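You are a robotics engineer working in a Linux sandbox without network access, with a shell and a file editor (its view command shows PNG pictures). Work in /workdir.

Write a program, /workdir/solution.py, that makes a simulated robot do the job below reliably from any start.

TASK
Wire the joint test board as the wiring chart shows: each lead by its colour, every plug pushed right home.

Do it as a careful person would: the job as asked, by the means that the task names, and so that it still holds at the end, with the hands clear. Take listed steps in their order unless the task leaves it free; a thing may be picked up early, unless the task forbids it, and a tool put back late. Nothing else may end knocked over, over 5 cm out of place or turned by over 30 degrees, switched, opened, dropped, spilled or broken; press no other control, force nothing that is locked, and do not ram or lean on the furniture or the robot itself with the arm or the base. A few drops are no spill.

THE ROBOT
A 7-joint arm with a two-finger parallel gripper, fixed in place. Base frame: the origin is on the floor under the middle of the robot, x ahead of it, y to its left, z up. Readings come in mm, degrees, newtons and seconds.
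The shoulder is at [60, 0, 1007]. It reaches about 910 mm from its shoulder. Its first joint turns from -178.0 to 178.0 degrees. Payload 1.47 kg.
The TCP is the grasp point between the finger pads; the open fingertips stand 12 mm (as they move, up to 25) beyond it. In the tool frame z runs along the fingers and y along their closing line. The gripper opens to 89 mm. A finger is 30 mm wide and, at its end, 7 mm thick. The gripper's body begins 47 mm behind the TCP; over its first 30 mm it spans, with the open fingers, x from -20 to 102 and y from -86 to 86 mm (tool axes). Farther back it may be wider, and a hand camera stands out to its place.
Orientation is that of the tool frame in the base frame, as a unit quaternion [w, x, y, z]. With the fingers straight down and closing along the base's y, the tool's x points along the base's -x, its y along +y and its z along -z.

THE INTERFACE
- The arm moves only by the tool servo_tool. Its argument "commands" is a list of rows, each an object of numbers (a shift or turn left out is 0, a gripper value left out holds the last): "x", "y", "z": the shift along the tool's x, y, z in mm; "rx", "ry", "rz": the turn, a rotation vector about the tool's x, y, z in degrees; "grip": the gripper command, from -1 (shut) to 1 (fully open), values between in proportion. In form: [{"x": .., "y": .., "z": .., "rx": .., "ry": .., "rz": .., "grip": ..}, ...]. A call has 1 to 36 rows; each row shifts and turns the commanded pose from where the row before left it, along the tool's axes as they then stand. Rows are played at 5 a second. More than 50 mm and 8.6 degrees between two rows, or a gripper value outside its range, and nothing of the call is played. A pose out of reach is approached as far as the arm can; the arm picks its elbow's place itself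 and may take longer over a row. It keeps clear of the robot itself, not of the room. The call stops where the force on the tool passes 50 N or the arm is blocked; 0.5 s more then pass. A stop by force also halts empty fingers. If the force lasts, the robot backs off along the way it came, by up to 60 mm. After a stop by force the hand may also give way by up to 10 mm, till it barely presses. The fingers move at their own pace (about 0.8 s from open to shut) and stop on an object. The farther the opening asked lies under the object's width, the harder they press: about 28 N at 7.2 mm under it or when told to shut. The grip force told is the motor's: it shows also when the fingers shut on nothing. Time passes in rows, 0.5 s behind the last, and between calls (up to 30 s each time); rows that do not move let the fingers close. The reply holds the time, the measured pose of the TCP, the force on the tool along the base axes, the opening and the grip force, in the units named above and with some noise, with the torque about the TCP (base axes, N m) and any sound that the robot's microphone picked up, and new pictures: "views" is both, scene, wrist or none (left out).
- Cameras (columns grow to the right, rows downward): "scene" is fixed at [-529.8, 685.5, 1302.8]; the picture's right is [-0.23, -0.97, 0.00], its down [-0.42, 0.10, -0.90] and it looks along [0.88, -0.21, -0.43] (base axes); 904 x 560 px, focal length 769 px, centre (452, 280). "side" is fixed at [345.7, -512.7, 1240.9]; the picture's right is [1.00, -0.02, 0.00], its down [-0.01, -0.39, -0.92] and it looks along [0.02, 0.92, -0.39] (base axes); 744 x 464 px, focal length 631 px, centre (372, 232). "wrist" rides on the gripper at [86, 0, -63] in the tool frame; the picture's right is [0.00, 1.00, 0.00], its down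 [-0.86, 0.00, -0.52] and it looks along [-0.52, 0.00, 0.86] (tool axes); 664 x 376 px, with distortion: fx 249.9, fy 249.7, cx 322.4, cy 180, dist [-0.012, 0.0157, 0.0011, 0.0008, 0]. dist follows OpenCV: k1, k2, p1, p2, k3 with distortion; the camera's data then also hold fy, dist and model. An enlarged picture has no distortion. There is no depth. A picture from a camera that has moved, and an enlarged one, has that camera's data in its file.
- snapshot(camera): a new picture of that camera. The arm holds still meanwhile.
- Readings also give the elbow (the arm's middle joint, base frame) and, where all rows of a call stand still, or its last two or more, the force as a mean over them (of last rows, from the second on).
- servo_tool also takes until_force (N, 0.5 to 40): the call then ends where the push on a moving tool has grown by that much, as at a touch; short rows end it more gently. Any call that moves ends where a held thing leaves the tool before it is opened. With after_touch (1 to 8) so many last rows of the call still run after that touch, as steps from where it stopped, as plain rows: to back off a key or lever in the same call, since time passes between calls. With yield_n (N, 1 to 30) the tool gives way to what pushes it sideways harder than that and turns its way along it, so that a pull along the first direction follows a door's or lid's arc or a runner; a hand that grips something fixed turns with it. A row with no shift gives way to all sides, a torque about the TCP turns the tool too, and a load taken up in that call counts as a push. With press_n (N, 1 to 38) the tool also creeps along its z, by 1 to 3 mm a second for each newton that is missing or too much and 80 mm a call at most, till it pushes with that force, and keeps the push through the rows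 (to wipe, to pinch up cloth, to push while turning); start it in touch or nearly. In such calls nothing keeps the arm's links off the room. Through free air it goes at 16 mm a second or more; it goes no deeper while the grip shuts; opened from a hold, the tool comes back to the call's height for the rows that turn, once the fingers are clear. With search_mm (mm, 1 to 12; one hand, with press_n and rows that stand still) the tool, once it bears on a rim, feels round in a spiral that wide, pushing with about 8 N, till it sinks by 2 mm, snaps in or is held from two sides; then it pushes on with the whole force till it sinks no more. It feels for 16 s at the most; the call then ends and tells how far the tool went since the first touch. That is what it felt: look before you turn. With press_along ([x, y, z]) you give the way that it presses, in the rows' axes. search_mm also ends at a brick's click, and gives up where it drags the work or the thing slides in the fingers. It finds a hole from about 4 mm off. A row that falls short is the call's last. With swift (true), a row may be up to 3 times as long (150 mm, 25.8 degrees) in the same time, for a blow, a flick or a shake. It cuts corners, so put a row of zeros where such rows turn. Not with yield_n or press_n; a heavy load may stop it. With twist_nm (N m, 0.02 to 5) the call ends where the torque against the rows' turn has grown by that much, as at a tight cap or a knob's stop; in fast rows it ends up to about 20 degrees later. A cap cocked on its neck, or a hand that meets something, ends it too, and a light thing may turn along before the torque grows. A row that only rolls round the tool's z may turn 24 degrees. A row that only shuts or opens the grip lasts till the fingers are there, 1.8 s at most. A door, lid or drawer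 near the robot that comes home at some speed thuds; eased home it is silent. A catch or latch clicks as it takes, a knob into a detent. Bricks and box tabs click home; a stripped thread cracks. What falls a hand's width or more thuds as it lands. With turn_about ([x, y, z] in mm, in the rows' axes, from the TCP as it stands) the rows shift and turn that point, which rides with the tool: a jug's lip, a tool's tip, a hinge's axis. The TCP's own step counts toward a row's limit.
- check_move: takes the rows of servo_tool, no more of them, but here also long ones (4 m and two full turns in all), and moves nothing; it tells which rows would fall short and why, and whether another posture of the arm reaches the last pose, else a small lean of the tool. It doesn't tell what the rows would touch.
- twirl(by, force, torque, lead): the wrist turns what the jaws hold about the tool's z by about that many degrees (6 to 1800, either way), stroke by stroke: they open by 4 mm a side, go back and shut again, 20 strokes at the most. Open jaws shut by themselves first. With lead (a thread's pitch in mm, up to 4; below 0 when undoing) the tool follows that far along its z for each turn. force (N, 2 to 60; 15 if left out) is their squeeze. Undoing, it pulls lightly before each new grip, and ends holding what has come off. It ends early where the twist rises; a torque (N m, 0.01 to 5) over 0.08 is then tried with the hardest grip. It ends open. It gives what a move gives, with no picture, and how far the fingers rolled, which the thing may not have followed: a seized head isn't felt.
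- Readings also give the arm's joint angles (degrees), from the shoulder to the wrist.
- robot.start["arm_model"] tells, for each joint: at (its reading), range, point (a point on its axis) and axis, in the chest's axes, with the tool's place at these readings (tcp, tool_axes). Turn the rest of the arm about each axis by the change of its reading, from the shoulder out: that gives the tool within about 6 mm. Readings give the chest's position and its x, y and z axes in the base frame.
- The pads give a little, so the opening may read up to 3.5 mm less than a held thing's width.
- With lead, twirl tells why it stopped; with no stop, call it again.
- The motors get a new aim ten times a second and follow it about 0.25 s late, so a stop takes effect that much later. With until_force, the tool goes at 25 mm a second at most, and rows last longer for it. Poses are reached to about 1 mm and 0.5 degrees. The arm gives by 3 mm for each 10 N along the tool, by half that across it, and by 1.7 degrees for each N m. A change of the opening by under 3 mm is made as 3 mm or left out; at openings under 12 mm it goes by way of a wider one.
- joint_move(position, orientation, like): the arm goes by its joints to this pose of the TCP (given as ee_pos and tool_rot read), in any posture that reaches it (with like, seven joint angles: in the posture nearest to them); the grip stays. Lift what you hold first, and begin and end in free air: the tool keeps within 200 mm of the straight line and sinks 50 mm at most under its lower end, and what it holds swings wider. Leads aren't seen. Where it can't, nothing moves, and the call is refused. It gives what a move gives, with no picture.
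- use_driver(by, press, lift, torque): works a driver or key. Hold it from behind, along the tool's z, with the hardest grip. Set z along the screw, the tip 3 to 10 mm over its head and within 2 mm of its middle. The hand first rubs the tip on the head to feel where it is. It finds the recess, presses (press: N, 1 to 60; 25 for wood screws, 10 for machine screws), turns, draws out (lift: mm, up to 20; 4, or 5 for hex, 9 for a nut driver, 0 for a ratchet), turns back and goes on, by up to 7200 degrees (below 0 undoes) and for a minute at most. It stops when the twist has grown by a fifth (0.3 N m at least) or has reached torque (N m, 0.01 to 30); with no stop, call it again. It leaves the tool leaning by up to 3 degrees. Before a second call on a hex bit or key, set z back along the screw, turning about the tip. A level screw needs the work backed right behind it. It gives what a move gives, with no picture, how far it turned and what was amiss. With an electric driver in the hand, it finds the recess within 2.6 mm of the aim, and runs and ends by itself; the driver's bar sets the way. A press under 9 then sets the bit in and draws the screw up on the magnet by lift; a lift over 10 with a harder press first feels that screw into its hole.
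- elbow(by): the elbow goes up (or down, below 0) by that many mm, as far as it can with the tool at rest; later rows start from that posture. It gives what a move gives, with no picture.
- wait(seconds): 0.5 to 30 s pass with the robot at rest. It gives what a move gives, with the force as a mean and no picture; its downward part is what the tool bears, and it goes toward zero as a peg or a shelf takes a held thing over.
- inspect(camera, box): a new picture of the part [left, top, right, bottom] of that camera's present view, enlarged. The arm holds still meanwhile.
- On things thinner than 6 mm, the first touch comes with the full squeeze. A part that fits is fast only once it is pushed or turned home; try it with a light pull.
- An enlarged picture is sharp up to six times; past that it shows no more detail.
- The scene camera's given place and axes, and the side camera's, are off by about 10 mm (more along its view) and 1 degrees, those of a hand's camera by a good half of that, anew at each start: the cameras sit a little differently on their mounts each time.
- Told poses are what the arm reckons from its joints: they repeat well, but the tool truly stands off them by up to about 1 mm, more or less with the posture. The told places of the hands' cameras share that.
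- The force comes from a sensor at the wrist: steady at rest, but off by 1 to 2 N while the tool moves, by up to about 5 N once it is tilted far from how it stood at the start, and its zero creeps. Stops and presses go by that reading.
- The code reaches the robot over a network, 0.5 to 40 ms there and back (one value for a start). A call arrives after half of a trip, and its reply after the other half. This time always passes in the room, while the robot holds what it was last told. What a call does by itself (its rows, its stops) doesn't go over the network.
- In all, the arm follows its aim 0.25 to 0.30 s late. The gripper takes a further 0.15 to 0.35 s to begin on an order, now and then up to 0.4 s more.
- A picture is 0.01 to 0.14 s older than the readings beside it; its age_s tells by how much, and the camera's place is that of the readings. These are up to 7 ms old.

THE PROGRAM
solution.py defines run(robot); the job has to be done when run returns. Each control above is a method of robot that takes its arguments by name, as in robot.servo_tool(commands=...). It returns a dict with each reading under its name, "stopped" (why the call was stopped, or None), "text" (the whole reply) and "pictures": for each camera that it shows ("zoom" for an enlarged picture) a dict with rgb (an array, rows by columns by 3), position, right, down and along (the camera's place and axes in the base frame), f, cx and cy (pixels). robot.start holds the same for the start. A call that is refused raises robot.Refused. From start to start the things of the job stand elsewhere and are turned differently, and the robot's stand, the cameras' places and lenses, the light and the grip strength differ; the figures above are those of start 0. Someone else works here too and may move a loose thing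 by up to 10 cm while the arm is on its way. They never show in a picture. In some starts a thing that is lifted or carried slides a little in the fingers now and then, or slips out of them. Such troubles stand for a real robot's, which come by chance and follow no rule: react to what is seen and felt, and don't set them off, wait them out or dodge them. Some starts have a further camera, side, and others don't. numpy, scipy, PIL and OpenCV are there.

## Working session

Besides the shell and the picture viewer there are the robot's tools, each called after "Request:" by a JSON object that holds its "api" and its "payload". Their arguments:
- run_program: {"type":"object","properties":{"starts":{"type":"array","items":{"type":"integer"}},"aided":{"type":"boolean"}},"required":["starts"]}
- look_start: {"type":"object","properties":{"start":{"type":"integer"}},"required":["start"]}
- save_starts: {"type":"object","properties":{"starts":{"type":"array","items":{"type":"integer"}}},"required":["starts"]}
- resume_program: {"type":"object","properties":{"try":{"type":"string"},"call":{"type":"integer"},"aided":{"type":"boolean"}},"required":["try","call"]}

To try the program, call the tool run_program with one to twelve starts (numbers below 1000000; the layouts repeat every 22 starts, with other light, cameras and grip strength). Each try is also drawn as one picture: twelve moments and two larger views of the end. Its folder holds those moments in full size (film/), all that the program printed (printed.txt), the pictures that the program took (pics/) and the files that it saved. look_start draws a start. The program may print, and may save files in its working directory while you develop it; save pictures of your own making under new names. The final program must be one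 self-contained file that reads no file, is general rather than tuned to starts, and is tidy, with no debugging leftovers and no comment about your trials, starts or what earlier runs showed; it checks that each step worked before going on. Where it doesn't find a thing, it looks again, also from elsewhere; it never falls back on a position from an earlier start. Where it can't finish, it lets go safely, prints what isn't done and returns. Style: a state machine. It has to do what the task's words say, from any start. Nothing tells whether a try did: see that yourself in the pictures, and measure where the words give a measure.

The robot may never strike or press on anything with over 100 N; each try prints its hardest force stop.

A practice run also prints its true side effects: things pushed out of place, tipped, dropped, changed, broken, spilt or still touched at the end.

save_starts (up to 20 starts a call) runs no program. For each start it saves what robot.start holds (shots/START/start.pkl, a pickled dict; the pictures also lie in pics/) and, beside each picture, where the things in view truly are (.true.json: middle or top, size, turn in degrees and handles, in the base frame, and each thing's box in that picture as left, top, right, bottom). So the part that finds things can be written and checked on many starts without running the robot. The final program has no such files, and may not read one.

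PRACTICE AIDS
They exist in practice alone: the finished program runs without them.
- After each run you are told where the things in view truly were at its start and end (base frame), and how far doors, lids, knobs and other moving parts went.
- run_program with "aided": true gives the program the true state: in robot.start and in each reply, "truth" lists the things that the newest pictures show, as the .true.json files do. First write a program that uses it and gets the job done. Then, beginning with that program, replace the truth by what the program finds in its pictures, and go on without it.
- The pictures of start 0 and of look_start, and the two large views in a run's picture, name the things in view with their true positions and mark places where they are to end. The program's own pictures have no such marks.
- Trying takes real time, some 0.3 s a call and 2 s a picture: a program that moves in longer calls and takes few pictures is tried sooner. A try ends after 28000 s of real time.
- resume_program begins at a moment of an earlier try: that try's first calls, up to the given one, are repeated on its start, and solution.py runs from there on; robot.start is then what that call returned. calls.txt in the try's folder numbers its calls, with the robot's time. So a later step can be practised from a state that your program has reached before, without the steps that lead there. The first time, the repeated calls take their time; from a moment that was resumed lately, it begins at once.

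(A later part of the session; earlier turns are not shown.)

View /workdir/tmp/m1.png

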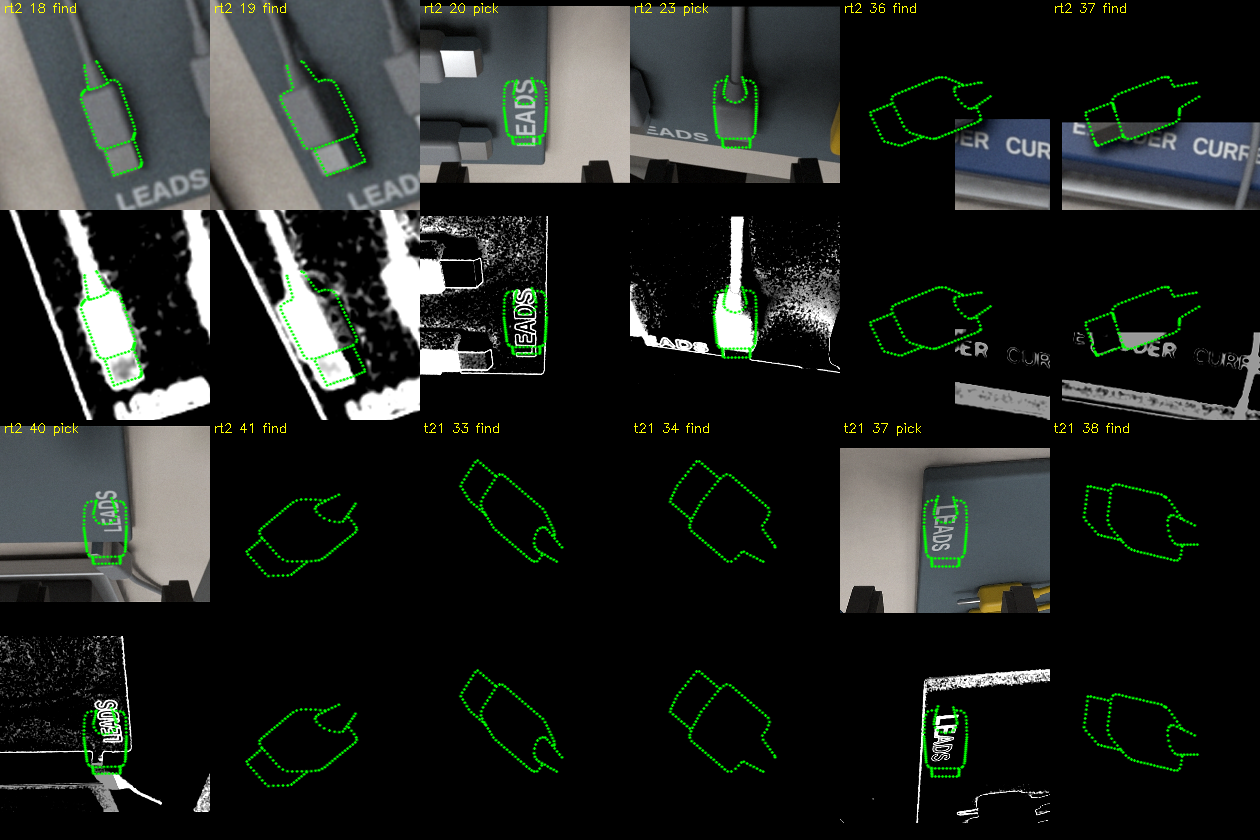

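```bash
cd /workdir && wc -l src/*.py && cat src/a_base.py
```

```text
  494 src/a_base.py
   76 src/b_table.py
  210 src/c_plugs.py
  486 src/d_job.py
   89 src/dev_log.py
   33 src/dev_truth.py
 1388 total
"""Wires the joint test board as its chart shows.

The board is measured with the wrist camera. Each lead is then wired plug by plug: find the
plug, pick it up, see how it sits in the fingers and press it into its socket until it snaps.
Lengths are in mm, angles in degrees, forces in N.
"""
import itertools
import math
from collections import Counter, namedtuple

import cv2
import numpy as np
from scipy import ndimage, optimize
from scipy.spatial.transform import Rotation

# The chart: the sockets of each lead. Wiring from left to right keeps the hand off the finished
# leads; with the front row first, a lead's other plug comes to rest clear of the board.
WIRING = {
    "red": ("POWER", "24 V OUT"),
    "grey": ("DRIVE ENCODER", "JOINT ENCODER"),
    "yellow": ("CH A", "CURRENT"),
    "blue": ("FORCE", "CH B"),
}

# The board's frame: x to the right, y to the back, z up from the table.
SOCKETS = {
    "24 V OUT": (-93, 50, 56), "JOINT ENCODER": (0, 50, 56), "FORCE": (93, 50, 44),
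    "POWER": (-106, -50, 44), "DRIVE ENCODER": (-52, -50, 44), "CURRENT": (2, -50, 44),
    "CH A": (64, -50, 44), "CH B": (110, -50, 44),
}
Block = namedtuple("Block", "x0 x1 y0 y1 top colour")
BLOCKS = (
    Block(-140, 140, -100, 100, 10, "metal"),
    Block(-133, -53, 12, 88, 56, "grey"), Block(-40, 40, 12, 88, 56, "orange"),
    Block(53, 133, 12, 88, 44, "green"), Block(-133, 29, -88, -12, 44, "blue"),
    Block(41, 133, -88, -12, 44, "grey"),
)
BARE_SPOT = (-79, -50, 44)  # a flat place on top, between two sockets
PLATE = 21.4  # side of the pale square round each socket
MAT_HEIGHT = 8
SHOULDER_OVER_TABLE = 257  # roughly, till the board has been measured
TABLE_COLOUR = np.array([160, 155, 150])  # pictures are balanced to give the table this colour

# A plug's frame: the origin in its front face, x toward the cable, y across its width.
Plug = namedtuple("Plug", "colour width height pin pin_width pin_height keyed")
PLUGS = {plug.colour: plug for plug in (
    Plug("red", 14, 14, 10, 5, 5, False), Plug("grey", 16, 14, 14, 12, 7.6, True),
    Plug("yellow", 14, 14, 15, 3, 3, False), Plug("blue", 14, 14, 15, 3, 3, False))}
BODY_LENGTH, RELIEF_END = 26, 36
MIDDLE = np.array([BODY_LENGTH / 2, 0, 0])

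FINGER_TIP, FINGER_HALF_WIDTH = 25, 15
OPENING = 32  # the fingers' opening round a plug
MOST_STRAIN = 30  # postures that strain the arm more are not used
MAST = np.array([-165, 165])  # where the mast on the robot's stand is, from the shoulder

X, Y, UP = np.eye(3)


# ---------------------------------------------------------------------------------- geometry

def unit(v):
    return v / np.maximum(np.linalg.norm(v, axis=-1, keepdims=True), 1e-9)


def ramp(values, zero, one):
    return np.clip((values - zero) / (one - zero), 0, 1)


def turn(axis, degrees):
    return Rotation.from_rotvec(np.multiply.outer(np.radians(degrees), axis)).as_matrix()


def heading(azimuth):
    return turn(UP, azimuth) @ X


def azimuth_of(v):
    return math.degrees(math.atan2(v[1], v[0]))


def wrap(degrees):
    return (degrees + 180) % 360 - 180


def attitude(azimuth, tilt):
    """Axes with z down and x toward the azimuth, then x raised by the tilt."""
    return turn(UP, azimuth) @ turn(X, 180) @ turn(Y, tilt)


class Pose:
    def __init__(self, axes, place):
        self.axes, self.place = np.asarray(axes, float), np.asarray(place, float)

    def __matmul__(self, other):
        return Pose(self.axes @ other.axes, self.outer(other.place))

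    def inverse(self):
        return Pose(self.axes.T, -self.place @ self.axes)

    def outer(self, points):
        return np.asarray(points) @ self.axes.T + self.place

    def inner(self, points):
        return (np.asarray(points) - self.place) @ self.axes

    def shifted(self, shift):
        return Pose(self.axes, self.place + shift)

    def backed(self, distance):
        return self.shifted(-distance * self.axes[:, 2])

    def turned(self, axis, degrees, pivot=np.zeros(3)):
        """Turned about one of its own axes, through a point of its own."""
        rotation = turn(axis, degrees)
        return self @ Pose(rotation, pivot - rotation @ pivot)

    def angle_to(self, other):
        return math.degrees(Rotation.from_matrix(self.axes.T @ other.axes).magnitude())

    @property
    def azimuth(self):
        return azimuth_of(self.axes[:, 1]) + 90


def small_pose(values):
    return Pose(Rotation.from_rotvec(values[3:], degrees=True).as_matrix(), values[:3])


def grid(xs, ys, zs):
    return np.stack(np.meshgrid(xs, ys, zs, indexing="ij"), -1).astype(float)


def corners(box):
    return grid(box[0:2], box[2:4], box[4:6]).reshape(-1, 3)


def filling(box, spacing):
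    sides = [np.linspace(a, b, math.ceil((b - a) / spacing) + 1) for a, b in zip(box[::2], box[1::2])]
    return grid(*sides).reshape(-1, 3)


# ----------------------------------------------------------------------------------- the arm

def finger_boxes(opening):
    """The fingers and their links as boxes (x0, x1, y0, y1, z0, z1) in the tool's frame."""
    pad, half = opening / 2, FINGER_HALF_WIDTH
    right = [(-half, half, pad, pad + 7, 5, FINGER_TIP), (-half, half, pad, pad + 15, -22, 5),
             (-half, half, pad, pad + 28, -38, -20), (-half, half, pad, pad + 42, -50, -36)]
    return right + [(x0, x1, -y1, -y0, z0, z1) for x0, x1, y0, y1, z0, z1 in right]


# The open hand as points: the fingers, then, with a margin, the body, its box, camera and wrist.
HAND = np.concatenate([filling(box, 5) for box in finger_boxes(OPENING)] + [filling(box, 12) for box in (
    (-23, 23, -58, 58, -65, -44), (-28, 28, -52, 52, -90, -65), (-35, 35, -50, 50, -120, -90),
    (-43, 43, -45, 45, -250, -120),
    (-57, -32, -21, 21, -119, -75), (66, 94, -16, 16, -97, -57), (80, 106, -16, 16, -97, -72),
    (30, 80, -10, 10, -120, -85))])


class Kinematics:
    """The arm's joints, to find postures clear of their limits, the table, the mast and a straight wrist."""

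    def __init__(self, start):
        model = start["arm_model"]
        chest = Pose(np.transpose(start["chest axes"]), start["chest position"])
        self.zero = np.array(model["at"])
        self.low, self.high = np.transpose(model["range"])
        self.points = chest.outer(model["point"])
        self.axes = unit(np.array(model["axis"]) @ chest.axes.T)
        self.tool = chest @ Pose(np.transpose(model["tool_axes"]), model["tcp"])
        self.shoulder = self.points[1]

    def bearing(self, place):
        return azimuth_of(place - self.shoulder)

    def forward(self, joints):
        """For each row of joint angles: the tool's axes and place, and each joint's point and axis."""
        vectors = (self.axes * np.radians(joints - self.zero)[..., None]).reshape(-1, 3)
        turns = Rotation.from_rotvec(vectors).as_matrix().reshape(-1, 7, 3, 3)
        link, origin, points, axes = np.eye(3)[None], np.zeros((len(joints), 3)), [], []
        for point, axis, rotation in zip(self.points, self.axes, turns.swapaxes(0, 1)):
            points.append(origin + link @ point)
            link = link @ rotation
            axes.append(link @ axis)
            origin = points[-1] - link @ point
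        return link @ self.tool.axes, origin + link @ self.tool.place, np.stack(points, 1), np.stack(axes, 1)

    def pose(self, joints):
        axes, place = self.forward(joints[None])[:2]
        return Pose(axes[0], place[0])

    def solve(self, pose, joints, stiffness=1):
        """Leads rows of joint angles to the pose, the third joint staying. Gives them and their strain.

        With little stiffness only the tool's place is met, and its axes go as they may.
        """
        for _ in range(24):
            tool_axes, place, points, axes = self.forward(joints)
            miss = np.c_[(pose.place - place) / 300,
                         stiffness * Rotation.from_matrix(pose.axes @ tool_axes.swapaxes(1, 2)).as_rotvec()]
            columns = np.concatenate([np.cross(axes, place[:, None] - points) / 300, stiffness * axes], 2)
            columns[:, 2] = 0
            step = np.degrees(columns @ np.linalg.solve(
                columns.swapaxes(1, 2) @ columns + 1e-3 * np.eye(6), miss[..., None]))[..., 0]
            joints = joints + step / np.maximum(np.abs(step).max(1, keepdims=True) / 25, 1)
            joints = np.clip(joints, self.low + 2, self.high - 2)
        elbow, wrist = points[:, 3] - self.shoulder, points[:, 5] - self.shoulder
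        stretch = np.linalg.norm(wrist, axis=1)
        gap = np.linalg.norm(np.linspace(elbow, wrist, 7)[..., :2] - MAST, axis=-1).min(0)
        margin = np.minimum(joints - self.low, self.high - joints)
        strain = ((np.maximum(22 - margin, 0) ** 2).sum(1) / 12 + 0.4 * np.maximum(30 - np.abs(joints[:, 5]), 0)
                  + 8 * (joints[:, 5] < 0) + np.abs(joints[:, 2]) / 12 + np.maximum(-140 - wrist[:, 2], 0) / 3
                  + np.maximum(np.abs(stretch - 433) - 175, 0) / 3 + np.maximum(140 - gap, 0) ** 2 / 70)
        possible = (np.abs(miss).max(1) < 4e-3) & (stretch > 228) & (stretch < 638) & (wrist[:, 2] > -185)
        return joints, np.where(possible, strain, np.inf)

    def posture(self, pose, near=None):
        """The joint angles that hold the pose most easily, and their strain: infinite if none do."""
        bearing = self.bearing(pose.backed(240).place)
        spin = -wrap(pose.azimuth - bearing)
        seeds = [[bearing - 0.8 * swivel, 10, swivel, 120, roll, 60, np.clip(spin - roll, -170, 170)]
                 for swivel in range(-75, 76, 25) for roll in (0, -110, 110)]
        joints, strain = self.solve(pose, np.array(seeds))
        best = np.argmin(strain if near is None else strain + np.abs(joints - near).max(1) / 25)
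        return joints[best], strain[best]


class Arm:
    def __init__(self, robot):
        self.robot = robot
        self.reading = robot.start
        self.kinematics = Kinematics(robot.start)
        self.wide = View(robot.start["pictures"]["wrist"])
        self.mount = self.pose.inverse() @ self.wide.pose
        self.mount_error = small_pose(np.zeros(6))
        self.gain = None

    @property
    def pose(self):
        w, x, y, z = self.reading["tool_rot"]
        return Pose(Rotation.from_quat([x, y, z, w]).as_matrix(), self.reading["ee_pos"])

    @property
    def width(self):
        return self.reading["width"]

    @property
    def joints(self):
        return np.array(self.reading["joint angles"])

    def heard(self, sound):
        return any(line.startswith("heard") and sound in line for line in self.reading["text"].splitlines())

    def strain(self, *poses):
        return max(self.kinematics.posture(pose)[1] for pose in poses)

    def eased(self, pose):
        """That pose, with the fingers leant outward or inward, and shifted so, as far as the arm needs it."""
        bearing, leans = self.kinematics.bearing(pose.place), range(-24, 49, 12)
        for shift in (0, -40, 40, -80, -120, -160):
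            options = [Pose(turn(heading(bearing - 90), lean) @ pose.axes, pose.place + shift * heading(bearing))
                       for lean in leans]
            costs = [self.strain(option) + abs(lean) / 3 for option, lean in zip(options, leans)]
            if min(costs) < MOST_STRAIN:
                return options[np.argmin(costs)]
        return pose

    def is_at(self, pose):
        return np.linalg.norm(pose.place - self.pose.place) < 4 and pose.angle_to(self.pose) < 3

    def rows(self, start, end, step, ease):
        """Rows along a straight line that never turn the wrist through its limit."""
        bearing = self.kinematics.bearing(start.place)
        sweep = wrap(self.kinematics.bearing(end.place) - bearing)
        spin = wrap(end.azimuth - start.azimuth)
        if abs(spin) > 40:
            spin = sweep + wrap(end.azimuth - bearing - sweep) - wrap(start.azimuth - bearing)
        rest = Rotation.from_matrix(start.axes.T @ turn(UP, -spin) @ end.axes).as_rotvec()
        count = math.ceil(max(np.linalg.norm(end.place - start.place) / step,
                              (abs(spin) + math.degrees(np.linalg.norm(rest))) / 8.4, 1))
        rows, last = [], start
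        speeds = np.convolve(np.ones(count), np.hanning(ease + 2)[1:-1])
        for share in speeds.cumsum() / speeds.sum():
            axes = turn(UP, share * spin) @ start.axes @ Rotation.from_rotvec(share * rest).as_matrix()
            pose = Pose(axes, start.place + share * (end.place - start.place))
            change = last.inverse() @ pose
            values = np.r_[change.place, Rotation.from_matrix(change.axes).as_rotvec(degrees=True)]
            rows.append(dict(zip(("x", "y", "z", "rx", "ry", "rz"), values.tolist())))
            last = pose
        return rows

    def move(self, *poses, step=30, ease=1, opening=None, **options):
        """Goes straight through the poses, gathering speed over ease rows. Tells whether it came to the last."""
        path = (self.pose,) + poses
        rows = [row for start, end in zip(path, poses) for row in self.rows(start, end, step, ease)]
        if opening is not None:
            rows[0]["grip"] = opening / 44.5 - 1
        for first in range(0, len(rows), 36):
            self.reading = self.robot.servo_tool(commands=rows[first:first + 36], **options)
            if self.reading["stopped"]:
                break
        return self.is_at(poses[-1])

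    def legs(self, goal, floor, then):
        """Stations (pose, joints) of a way to the goal that keeps the hand above the floor."""
        kinematics, first = self.kinematics, self.joints
        last = kinematics.posture(then or goal, first)[0]
        last, strain = kinematics.solve(goal, last[None])
        last, strain = (last[0], strain[0]) if strain[0] < np.inf else kinematics.posture(goal, first)
        if strain == np.inf:
            return []
        stations = []
        for share in np.linspace(0, 1, math.ceil(np.abs(last - first).max() / 55) + 1):
            joints = first + share * (last - first)
            axes = kinematics.pose(joints).axes
            place = self.pose.place + share * (goal.place - self.pose.place)
            lift = max(floor - place[2] - (HAND @ axes[2]).min(), 0)
            if share == 1 and lift < 20:
                stations.append((goal, last))
            elif share > 0 or lift > 20:
                station = Pose(axes, place + lift * UP)
                if kinematics.solve(station, joints[None], 0.03)[1][0] == np.inf:
                    station = self.eased(station)
                joints = kinematics.solve(station, joints[None], 0.03)[0][0]
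                stations.append((kinematics.pose(joints), joints))
        return stations

    def travel(self, goal, floor, then=None):
        """Goes by the joints, into a posture that also suits the pose after the goal. Tells whether it came there."""
        for pose, joints in self.legs(goal, floor, then):
            x, y, z, w = Rotation.from_matrix(pose.axes).as_quat().tolist()
            try:
                self.reading = self.robot.joint_move(
                    position=pose.place.tolist(), orientation=[w, x, y, z], like=joints.tolist())
            except self.robot.Refused:  # the next leg must at least begin as high
                self.move(self.pose.shifted(max(pose.place[2] - self.pose.place[2], 0) * UP))
            if self.reading["stopped"]:
                return False
        self.wait(0.5)
        near = goal.angle_to(self.pose) < 52 and np.linalg.norm((goal.place - self.pose.place)[:2]) < 90
        return self.is_at(goal) or near and self.move(goal, step=25)

    def grip(self, opening):
        self.reading = self.robot.servo_tool(commands=[{"grip": opening / 44.5 - 1}])

    def wait(self, seconds):
        self.reading = self.robot.wait(seconds=seconds)

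    def press_down(self, force, **options):
        """Presses straight down and tells whether something was heard to snap."""
        self.reading = self.robot.servo_tool(
            commands=[{}] * 4, press_n=force, press_along=(-UP @ self.pose.axes).tolist(), **options)
        return self.heard("snap")

    def look(self, target, span=None):
        """A wrist picture, span mm wide round the target, or else the whole view."""
        height, width = self.wide.rgb.shape[:2]
        box = [0, 0, width, height]
        if span:
            local = (self.pose @ self.mount).inner(target)
            half = min(self.wide.focal * span / 2 / local[2] / width, 0.5) * np.array([width, height])
            middle = self.wide.centre + self.wide.focal * local[:2] / local[2]
            middle = np.clip(middle, half, [width, height] - half)
            box = [int(v) for v in np.r_[middle - half, middle + half]]
        picture = self.robot.inspect(camera="wrist", box=box)["pictures"]["zoom"]
        view = View(picture, self.mount_error, self.gain)
        view.clear[view.cover([self.pose.outer(corners(box)) for box in finger_boxes(self.width)])] = 0
        return view


# ---------------------------------------------------------------------------------- pictures

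class View:
    """A picture and the pinhole camera that took it."""

    def __init__(self, picture, mount_error=None, gain=None):
        self.rgb = picture["rgb"].astype(np.float32)
        if gain is None:
            paleness = self.rgb.min(2)
            low, high = np.percentile(paleness, [80, 97])
            gain = TABLE_COLOUR / np.median(self.rgb[(paleness >= low) & (paleness <= high)], 0)
        self.gain = gain
        self.rgb *= gain
        self.told = Pose(np.transpose([picture[k] for k in ("right", "down", "along")]), picture["position"])
        self.pose = self.told if mount_error is None else self.told @ mount_error
        self.focal = picture["f"]
        self.centre = np.array([picture["cx"], picture["cy"]])
        self.clear = np.ones(self.rgb.shape[:2], np.float32)

    def project(self, points):
        local = self.pose.inner(points)
        return self.centre - 0.5 + self.focal * local[..., :2] / np.maximum(local[..., 2:], 1)

    def on_level(self, pixel, height):
        """The point at that height that shows at the pixel."""
        ray = self.pose.axes @ np.r_[pixel + 0.5 - self.centre, self.focal]
        return self.pose.place + ray * (height - self.pose.place[2]) / ray[2]

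    def scale(self, point):
        """Pixels for each mm at that point."""
        return self.focal / max(self.pose.inner(point)[2], 50)

    def sample(self, image, points, border=cv2.BORDER_CONSTANT):
        """The image's values where the points show; outside it 0, or as the border says."""
        pixels = np.clip(self.project(points), -9, 9999).astype(np.float32)
        values = cv2.remap(image, pixels.reshape(len(pixels), -1, 2), None, cv2.INTER_LINEAR, borderMode=border)
        return values.reshape(pixels.shape[:-1] + image.shape[2:])

    def cover(self, solids):
        """The pixels that these convex solids cover."""
        mask = np.zeros(self.clear.shape, np.uint8)
        for points in solids:
            if self.pose.inner(points)[:, 2].min() > 5:
                cv2.fillConvexPoly(mask, cv2.convexHull(self.project(points).astype(np.int32)), 1)
        return mask > 0


# --------------------------------------------------------------------------------- the board

# The range of each module's hue, and its least saturation.
MODULE_COLOURS = {"orange": (10, 34, 0.48), "green": (100, 170, 0.16), "blue": (208, 240, 0.31)}


def spot_board(view, shoulder):
    """The board's rough pose from its three coloured modules, or None."""
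    hsv = cv2.cvtColor(cv2.GaussianBlur(view.rgb, (0, 0), 1) / 255, cv2.COLOR_RGB2HSV)
    cell, top = 4, shoulder[2] - SHOULDER_OVER_TABLE + 49
    steps = np.arange(-1000, 1000, cell)
    plane = grid(steps, steps, [top])[:, :, 0]
    blobs, model = [], []
    for block in BLOCKS:
        if block.colour not in MODULE_COLOURS:
            continue
        low, high, vivid = MODULE_COLOURS[block.colour]
        mask = (hsv[..., 0] > low) & (hsv[..., 0] < high) & (hsv[..., 1] > vivid) & (hsv[..., 2] > 0.13)
        mask = (view.sample(mask.astype(np.float32), plane) > 0.5).astype(np.uint8)
        mask = cv2.morphologyEx(mask, cv2.MORPH_CLOSE, np.ones((5, 5)))
        mask = cv2.morphologyEx(mask, cv2.MORPH_OPEN, np.ones((5, 5)))
        _, _, stats, middles = cv2.connectedComponentsWithStats(mask)
        share = stats[1:, 4] * cell ** 2 / ((block.x1 - block.x0) * (block.y1 - block.y0))
        blobs.append([complex(*(steps[0] + cell * m[::-1])) for m in middles[1:][(share > 0.12) & (share < 3)]])
        model.append(complex(block.x0 + block.x1, block.y0 + block.y1) / 2)
    model, best, pose = np.array(model), 45, None
    for seen in map(np.array, itertools.product(*blobs)):
        spin = np.vdot(model - model.mean(), seen - seen.mean())
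        spin /= abs(spin)
        origin = seen.mean() - spin * model.mean()
        misfit = np.abs(origin + spin * model - seen).max()
        if misfit < best:
            best, pose = misfit, Pose(turn(UP, np.angle(spin, deg=True)), [origin.real, origin.imag, top - 49])
    return pose


def find_plates(view, board, names, reach):
    """Where the socket plates show, within reach mm of where they should: {name: pixel}."""
    cell, rim = 0.25, 14
    steps = np.arange(-rim - reach, rim + reach + cell / 2, cell)
    patch = grid(steps, steps, [0])[:, :, 0]
    half, gap, inner = round(PLATE / 2 / cell), round(1.3 / cell), slice(round(rim / cell), -round(rim / cell))
    paleness = np.log(view.rgb.min(2) + 5)
    found = {}
    for name in names:
        points = board.outer(patch + SOCKETS[name])
        image, clear = view.sample(paleness, points), view.sample(view.clear, points)
        sides = []
        for axis, sign in itertools.product((0, 1), (-1, 1)):
            contrast = np.roll(image, sign * gap, axis) - np.roll(image, -sign * gap, axis)
            edge = ndimage.uniform_filter1d(clear * np.tanh(contrast / 0.4), 2 * (half - gap) + 1, 1 - axis)
            sides.append(np.roll(edge, -sign * half, axis)[inner, inner])
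        score = np.min(sides, 0)
        if score.max() > 0.4:
            shift = cell * np.array(ndimage.center_of_mass(np.maximum(score - 0.7 * score.max(), 0))) - reach
            found[name] = view.project(board.outer(np.r_[shift, 0] + SOCKETS[name]))
    return found


def fit_board(board, sightings, mount_error=None, height_slack=30):
    """The board's pose, the camera's mounting error (unless known) and the misfit in mm, from (view, plates) pairs."""
    def unpack(values):
        return board @ Pose(turn(UP, values[3]), values[:3]), mount_error or small_pose(values[4:])

    def misses(values):
        pose, error = unpack(values)
        result = []
        for view, plates in sightings:
            view.pose = view.told @ error
            for name, pixel in plates.items():
                socket = pose.outer(SOCKETS[name])
                result.extend((view.project(socket) - pixel) / view.scale(socket))
        return np.r_[result, values[2] / height_slack, values[4:7] / 15, values[7:] / 2]

    fit = optimize.least_squares(misses, np.zeros(10), loss="soft_l1", f_scale=0.5)
    return unpack(fit.x) + (np.median(np.abs(misses(fit.x)[:-7])),)
```

```bash
cd /workdir && cat src/b_table.py src/c_plugs.py
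```

```text
class Table:
    """A map round the board: how high things stand, where the mat lies and where the top is bare."""

    CELL = 2
    XS, YS = np.arange(-500, 800, CELL), np.arange(-550, 450, CELL)

    def __init__(self, board):
        self.board = board
        self.top, self.yaw = board.place[2], azimuth_of(board.axes[:, 0])
        self.cells = grid(self.XS, self.YS, [0])[:, :, 0]
        self.mat, self.bare = np.zeros((2,) + self.cells.shape[:2], bool)
        self.blocks = np.zeros(self.mat.shape)
        for block in BLOCKS:
            self.blocks[self.index([block.x0 - 2, block.y0 - 2])[0]:self.index([block.x1 + 4, block.y1])[0],
                        self.index([block.x0, block.y0 - 2])[1]:self.index([block.x1, block.y1 + 4])[1]] = block.top
        self.ground = self.heights = self.blocks

    def index(self, local):
        cells = np.rint((np.asarray(local)[..., :2] - [self.XS[0], self.YS[0]]) / self.CELL).astype(int)
        return np.clip(cells[..., 0], 0, len(self.XS) - 1), np.clip(cells[..., 1], 0, len(self.YS) - 1)

    def at(self, layer, points):
        return layer[self.index(self.board.inner(points))]

    def update(self, view):
        points = self.board.outer(self.cells + MAT_HEIGHT / 2 * UP)
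        seen = view.sample(cv2.erode(view.clear, np.ones((9, 9))), points) > 0.99
        colour = view.sample(cv2.GaussianBlur(view.rgb, (0, 0), 1.5), points) + 1
        light = colour.sum(2) / TABLE_COLOUR.sum()
        cool = (colour[..., 2] - colour[..., 0]) / (colour[..., 2] + colour[..., 0])
        green = colour[..., 1] / (colour[..., 2] + colour[..., 0])
        mat = (light > 0.36) & (light < 0.75) & (cool > 0.06) & (cool < 0.22) & (green > 0.5)
        bare = (light > 0.8) & (np.abs(cool + 0.03) < 0.04)
        self.bare[seen] = (mat | bare)[seen]
        mat = cv2.morphologyEx(np.where(seen, mat, self.mat).astype(np.uint8), cv2.MORPH_CLOSE, np.ones((19, 19)))
        self.mat = cv2.morphologyEx(mat, cv2.MORPH_OPEN, np.ones((25, 25))) > 0
        self.ground = np.maximum(self.blocks, self.mat * MAT_HEIGHT)

    def mat_middle(self):
        labels, count = ndimage.label(self.mat)
        if count:
            return self.board.outer(self.cells[labels == np.bincount(labels[self.mat]).argmax()].mean(0))
        return None

    def set_plugs(self, plugs):
        """Renews the heights, with these plugs and the first bit of their cables as obstacles."""
        self.heights = self.ground.copy()
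        for plug in plugs:
            points = plug.outer(np.r_[filling((0, BODY_LENGTH, -9, 9, -8, 8), 1.3), filling((0, RELIEF_END + 3, -6, 6, -6, 6), 1.3)])
            np.maximum.at(self.heights, self.index(self.board.inner(points)), points[:, 2] - self.top)

    def height_over(self, points):
        return points[..., 2] - self.top - self.at(self.heights, points)

    def clearance(self, tool):
        return self.height_over(tool.outer(HAND)).min()

    def resting_place(self, socket, hand, shunned):
        """A bare spot, a loose cable's span from the socket, for the lead's other plug.

        hand is the bearing on the board from which the hand will reach to that socket.
        """
        from_board = ndimage.distance_transform_edt(self.blocks == 0) * self.CELL
        room = ndimage.distance_transform_edt(self.bare | (from_board < 25)) * self.CELL
        offset = (self.cells - SOCKETS[socket])[..., :2]
        distance = np.linalg.norm(offset, axis=-1)
        bearing = np.degrees(np.arctan2(offset[..., 1], offset[..., 0]))
        cost = (np.maximum(45 - room, 0) ** 2 / 20 + np.maximum(60 - from_board, 0) ** 2 / 20
                + 0.4 * np.abs(distance - 160) + 0.1 * np.abs(bearing)
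                + 0.5 * np.maximum(55 - np.abs(bearing - hand), 0))
        for spot in shunned:
            cost += 0.5 * np.maximum(30 - np.linalg.norm(self.cells - self.board.inner(spot), axis=-1), 0)
        cost[(room == 0) | (from_board < 15) | (np.abs(bearing) > 70) | (self.cells[..., 1] > 80)] += 1000
        return self.board.outer(self.cells[np.unravel_index(cost.argmin(), cost.shape)])


# --------------------------------------------------------------------------------- the plugs

PLUG_HUES = {"red": (-25, 13), "yellow": (36, 64), "blue": (205, 245)}
Fit = namedtuple("Fit", "score pose scores")  # scores: for each view, the share of the outline that meets an edge


def sideways(plug):
    """The same plug, with its frame rolled by a quarter turn."""
    return plug._replace(width=plug.height, height=plug.width, pin_width=plug.pin_height, pin_height=plug.pin_width)


class PlugView:
    """A view, with a measure for each pixel of how much it looks like one kind of plug."""

    def __init__(self, view, plug, board, held=False):
        self.view, self.plug, self.held = view, plug, held
        rgb = cv2.GaussianBlur(view.rgb, (0, 0), 0.8) + 1
        hue, saturation, value = cv2.split(cv2.cvtColor(rgb, cv2.COLOR_RGB2HSV))
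        if plug.colour in PLUG_HUES:
            low, high = PLUG_HUES[plug.colour]
            like = ramp(np.abs(wrap(hue - (low + high) / 2)) - (high - low) / 2, 3, -3) * ramp(saturation, 0.36, 0.52)
            layers = np.sqrt(rgb)
        else:  # grey is bluer than the table, shadows included, and less blue than the mat
            tint = cv2.GaussianBlur(np.log(rgb[..., 2] / rgb[..., 0]), (0, 0), 0.8).clip(-0.1, 0.25)
            like = ramp(value, 145, 125) * ramp(value, 20, 35) * ramp(saturation, 0.4, 0.3)
            if not held:
                like *= ramp(tint, -0.025, 0.02) * ramp(tint, 0.16, 0.12)
                like[view.cover([board.outer(corners(BLOCKS[0][:4] + (0, BLOCKS[0].top)))])] *= 0.6
            layers = np.dstack([np.sqrt(rgb.sum(2)), (4 if held else 12) * tint])
        for block in BLOCKS:
            if block.colour == plug.colour and not held:  # before a module of its colour, a plug is the brighter
                top, whole = (view.cover([board.outer(corners(block[:4] + (bottom, block.top)))])
                              for bottom in (block.top, BLOCKS[0].top))
                if top.any():
                    like[whole] *= ramp(value[whole] / np.median(value[top]), 1.0, 1.15)
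        self.like = like
        self.layers = np.dstack([like, layers])

        radius, circle = 2.6, turn(X, np.arange(0, 360, 30)) @ Y
        half = np.array([BODY_LENGTH, plug.width, plug.height]) / 2 - radius
        body = MIDDLE + corners((-1, 1) * 3)[:, None] * half + radius * unit(filling((-1, 1) * 3, 1))
        rim = RELIEF_END * X + 2.8 * circle
        self.solids = (body.reshape(-1, 3), np.r_[BODY_LENGTH * X + 4.4 * circle, rim], rim,
                       np.r_[RELIEF_END * X + 2.4 * circle, (RELIEF_END + 15) * X + 4 * circle],
                       corners((-1, 0, -0.5, 0.5, -0.5, 0.5)) * (plug.pin - 1.7, plug.pin_width, plug.pin_height))

    def thickness(self, place):
        """High where the likeness forms a blob of a plug's size."""
        like, scale = self.like * self.view.clear, self.view.scale(place)
        return cv2.GaussianBlur(like, (0, 0), 4 * scale) - cv2.GaussianBlur(like, (0, 0), 12 * scale)

    def rough_match(self, middles, axes):
        """For each middle and each axis, how well a plug there fills the likeness."""
        inside = [(along, side, 0) for along in range(-10, 11, 5) for side in (-4.5, 0, 4.5)]
        inside += [(along, 0, 0) for along in range(16, 32, 3)]
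        outside = [(along, side, 0) for along in (-10, 0, 10) for side in (-12.5, 12.5)]
        outside += [(along, side, 4) for along in (22, 30) for side in (-7, 7)] + [(-13, -4, -10), (-13, 4, -10)]
        ray = unit(middles[0] - self.view.pose.place)
        across = unit(np.cross(axes, ray))
        frames = np.stack([axes, across, np.cross(ray, across)], 1)
        within, without = (self.view.sample(self.like, middles[:, None, None] + np.array(pattern) @ frames).mean(-1)
                           for pattern in (inside, outside))
        return within - without

    def overlap(self, one, other):
        apart = np.subtract(*self.view.project([one.outer(MIDDLE), other.outer(MIDDLE)]))
        return np.linalg.norm(apart) < 13 * self.view.scale(one.place)

    def outline(self, pose):
        """Points of the plug's outline and their outward normals, in the plug's frame."""
        camera = pose.inner(self.view.pose.place)
        hulls = []
        for solid in self.solids:
            pixels = self.view.project(pose.outer(solid)).astype(np.float32)
            ring = solid[cv2.convexHull(pixels, returnPoints=False)[:, 0]]
            ring = np.r_[ring, ring[:1]]
            hulls.append((ring, unit(np.cross(ring[1:] - camera, ring[:-1] - camera))))
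        body, relief, rim, cable, pin = hulls
        shown = [(body, [relief, cable]), (relief, [cable] if camera[0] > 50 else [cable, body])]
        shown += [(pin, [body])] * self.plug.keyed + [(rim, [cable])] * self.held
        parts = []
        for (ring, normals), covers in shown:
            run = np.r_[0, np.linalg.norm(np.diff(ring, axis=0), axis=1).cumsum()]
            stations = np.arange(0.4, run[-1], 0.8)
            points = np.transpose([np.interp(stations, run, values) for values in ring.T])
            free = np.all([((points - camera) @ cover.T).max(1) > 0 for _, cover in covers], 0)
            if self.held:  # the pads mirror the plug's flanks
                free &= (np.abs(points[:, 1]) < self.plug.width / 2 - 0.6) | (points[:, 0] > BODY_LENGTH - 4)
            parts.append(np.c_[points, normals[np.searchsorted(run, stations) - 1]][free])
        return np.hsplit(np.concatenate(parts), 2)

    def edges(self, pose, points, normals, reach):
        """For each outline point: how far off its edge is, how clear that edge is, and whether it is in sight."""
        steps = np.linspace(-reach, reach, 21)
        gap = max(1.2 / self.view.scale(pose.place), reach / 8)
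        offsets = np.add.outer([-gap, gap, -gap - 0.7, gap + 0.7], steps)
        near, far, inner, outer = self.view.sample(
            self.layers, pose.outer(points[:, None] + offsets[:, None, :, None] * normals[:, None]),
            cv2.BORDER_REPLICATE)
        change = np.linalg.norm((far - near)[..., 1:], axis=-1)
        fitting = (0.15 + 0.85 * inner[..., 0]) * (1 - 0.55 * outer[..., 0])
        if self.held:
            fitting = np.where(points[:, :1] > BODY_LENGTH - 0.1, 1, 1 - 0.7 * outer[..., 0] * (points[:, :1] < 4))
        strength = change / (change + 1.2) * np.where(points[:, :1] < -0.5, 0.8, fitting)
        weights = strength ** 4 * np.exp(-2 * (steps / reach) ** 2)
        total = weights.sum(1) + 1e-12
        in_sight = self.view.sample(self.view.clear, pose.outer(points)[None])[0] + self.held > 0.9
        return weights @ steps / total, (weights * strength).sum(1) / total, in_sight


def fit_plug(views, guess, slack=(5, 5, 5, 30, 20, 20), reach=4):
    """Draws the plug's outline onto its edges in the views.

    slack tells how far the guess may be off, along and about the plug's axes.
    """
    pose, centred = guess, Pose(np.eye(3), MIDDLE)
    shifts = np.zeros((len(views), 3))  # each view may be off by a little of its own
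    prior = 1 / np.r_[slack, [0.6] * shifts.size] ** 2
    for reach in np.geomspace(reach, 0.9, 14):
        rows, misses, weights, scores = [], [], [], []
        for view, shift, slot in zip(views, shifts, np.eye(len(views)) * (len(views) > 1)):
            shown = pose.shifted(pose.axes @ shift)
            points, normals = view.outline(shown)
            miss, strength, in_sight = view.edges(shown, points, normals, reach)
            rows.append(np.c_[normals, np.radians(np.cross(points - MIDDLE, normals)), np.kron(slot, normals)])
            misses.append(miss)
            weights.append(in_sight * ramp(strength, 0.05, 0.5) / (4 * miss ** 2 + 0.44 * reach ** 2))
            met = ramp(strength, 0.05, 0.45) * ramp(np.abs(miss), 0.7, 0.2)
            scores.append(met @ in_sight / max(in_sight.sum(), 0.7 * len(met)))
        rows, misses, weights = map(np.concatenate, (rows, misses, weights))
        moved = (guess @ centred).inverse() @ pose @ centred
        so_far = np.r_[moved.place, Rotation.from_matrix(moved.axes).as_rotvec(degrees=True), shifts.ravel()]
        step = np.linalg.solve(rows.T * weights @ rows + np.diag(prior), rows.T * weights @ misses - prior * so_far)
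        pose = pose @ centred @ small_pose(step[:6]) @ centred.inverse()
        shifts += step[6:].reshape(-1, 3)
    return Fit(np.mean(scores), pose, scores)


def best_fit(fits):
    return max(fits, key=lambda fit: fit.score)


def fit_any_roll(views, guess):
    return best_fit(fit_plug(views, guess.turned(X, roll)) for roll in range(0, 180 if views[0].plug.keyed else 90, 30))


def fit_nearby(view, guess):
    """Fits a plug that may have been nudged since the guess was made."""
    shifts = [np.zeros(3)] + [distance * heading(azimuth) for distance in (5, 11) for azimuth in range(0, 360, 60)]
    return best_fit(fit_plug([view], guess.shifted(shift), (3, 3, 3, 15, 10, 15)) for shift in shifts)


def looks_home(views, seat, board):
    """Whether the views show a plug right down in its socket."""
    views, home = [PlugView(view, seat.plug._replace(keyed=False), board) for view in views], board @ seat.pose
    if not views:
        return False
    fit = best_fit(fit_plug(views, home.shifted(rise * UP), (3, 1.5, 1.5, 10, 3, 3), 3) for rise in (0, 5))
    return fit.score > 0.45 and fit.pose.place[2] < home.place[2] + 2.5


def fit_held(view, guess):
    """Fits a plug between the fingers, where it may have slid and turned about their closing line."""
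    side, middle = guess.axes[:, 1], guess.outer(MIDDLE)
    across = unit(np.cross(side, middle - view.view.pose.place))
    seeds = [guess.turned(Y, angle, MIDDLE).shifted(shift * across + offset * side)
             for angle in range(-21, 15, 7) for shift in np.linspace(-7.5, 7.5, 7) for offset in (-1.2, 1.2)]
    fits = [fit_plug([view], seed, (1.5, 2, 1.5, 1, 8, 1), 2.5) for seed in seeds]
    return max(fits, key=lambda fit: fit.score - fit.pose.angle_to(guess) / 300
               - np.linalg.norm(fit.pose.outer(MIDDLE) - middle) / 100)


def find_plugs(views, table, place, span):
    """Fits of the plugs that the views show within span mm round the place, the clearest first."""
    plug = views[0].plug

    def afloat(middles, axes):
        """How unlikely it is that a plug lies there, by its height over what would bear it."""
        along = np.array([-plug.pin, 2, BODY_LENGTH - 2]) - MIDDLE[0]
        points = middles[..., None, :] + along[:, None] * axes[..., None, :]
        depths = np.hypot(axes[..., :1], axes[..., 1:2]) * [plug.pin_height, plug.height, plug.height] / 2
        lowest = (points[..., 2] - depths - table.top - table.at(table.ground, points)).min(-1)
        return 0.3 * ramp(lowest, -3, -12) + 0.15 * ramp(lowest, 3, 25)

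    steps = np.arange(-span / 2, span / 2, 3)
    space = grid(place[0] + steps, place[1] + steps, table.top + np.arange(5, 100, 3))
    blobs = np.min([view.view.sample(view.thickness(place), space) for view in views], 0)
    blobs *= space[..., 2] > table.top + table.at(table.ground, space[:, :, :1]) + 2
    peaks = (blobs == ndimage.maximum_filter(blobs, 5)) & (blobs > 0.22)
    frames = np.array([attitude(azimuth, lean) for lean in range(-15, 90, 15)
                       for azimuth in np.arange(0, 360, 12 / math.cos(math.radians(lean)))])
    axes = frames[:, :, 0]
    guesses = []
    for peak in space[peaks][np.argsort(-blobs[peaks])[:14]]:
        middles = peak + filling((-4, 4) * 3, 4)
        match = np.mean([view.rough_match(middles, axes) for view in views], 0) - afloat(middles[:, None], axes)
        for _ in range(3):
            middle, frame = np.unravel_index(match.argmax(), match.shape)
            guesses.append((match.max(), Pose(frames[frame], middles[middle] - frames[frame] @ MIDDLE)))
            match[:, axes @ axes[frame] > 0.85] = 0
    guesses.sort(key=lambda guess: -guess[0])
    fits = [fit_plug(views, guess, reach=5) for match, guess in guesses[:14] if match > 0.4]
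    fits = [fit._replace(score=fit.score - afloat(fit.pose.outer(MIDDLE), fit.pose.axes[:, 0])) for fit in fits]
    found = []
    for fit in sorted(fits, key=lambda fit: -fit.score):
        if fit.score > 0.45 and not any(view.overlap(fit.pose, other.pose) for view in views for other in found):
            found.append(fit_any_roll(views, fit.pose))
    return [fit for fit in found if fit.score > 0.56]
```

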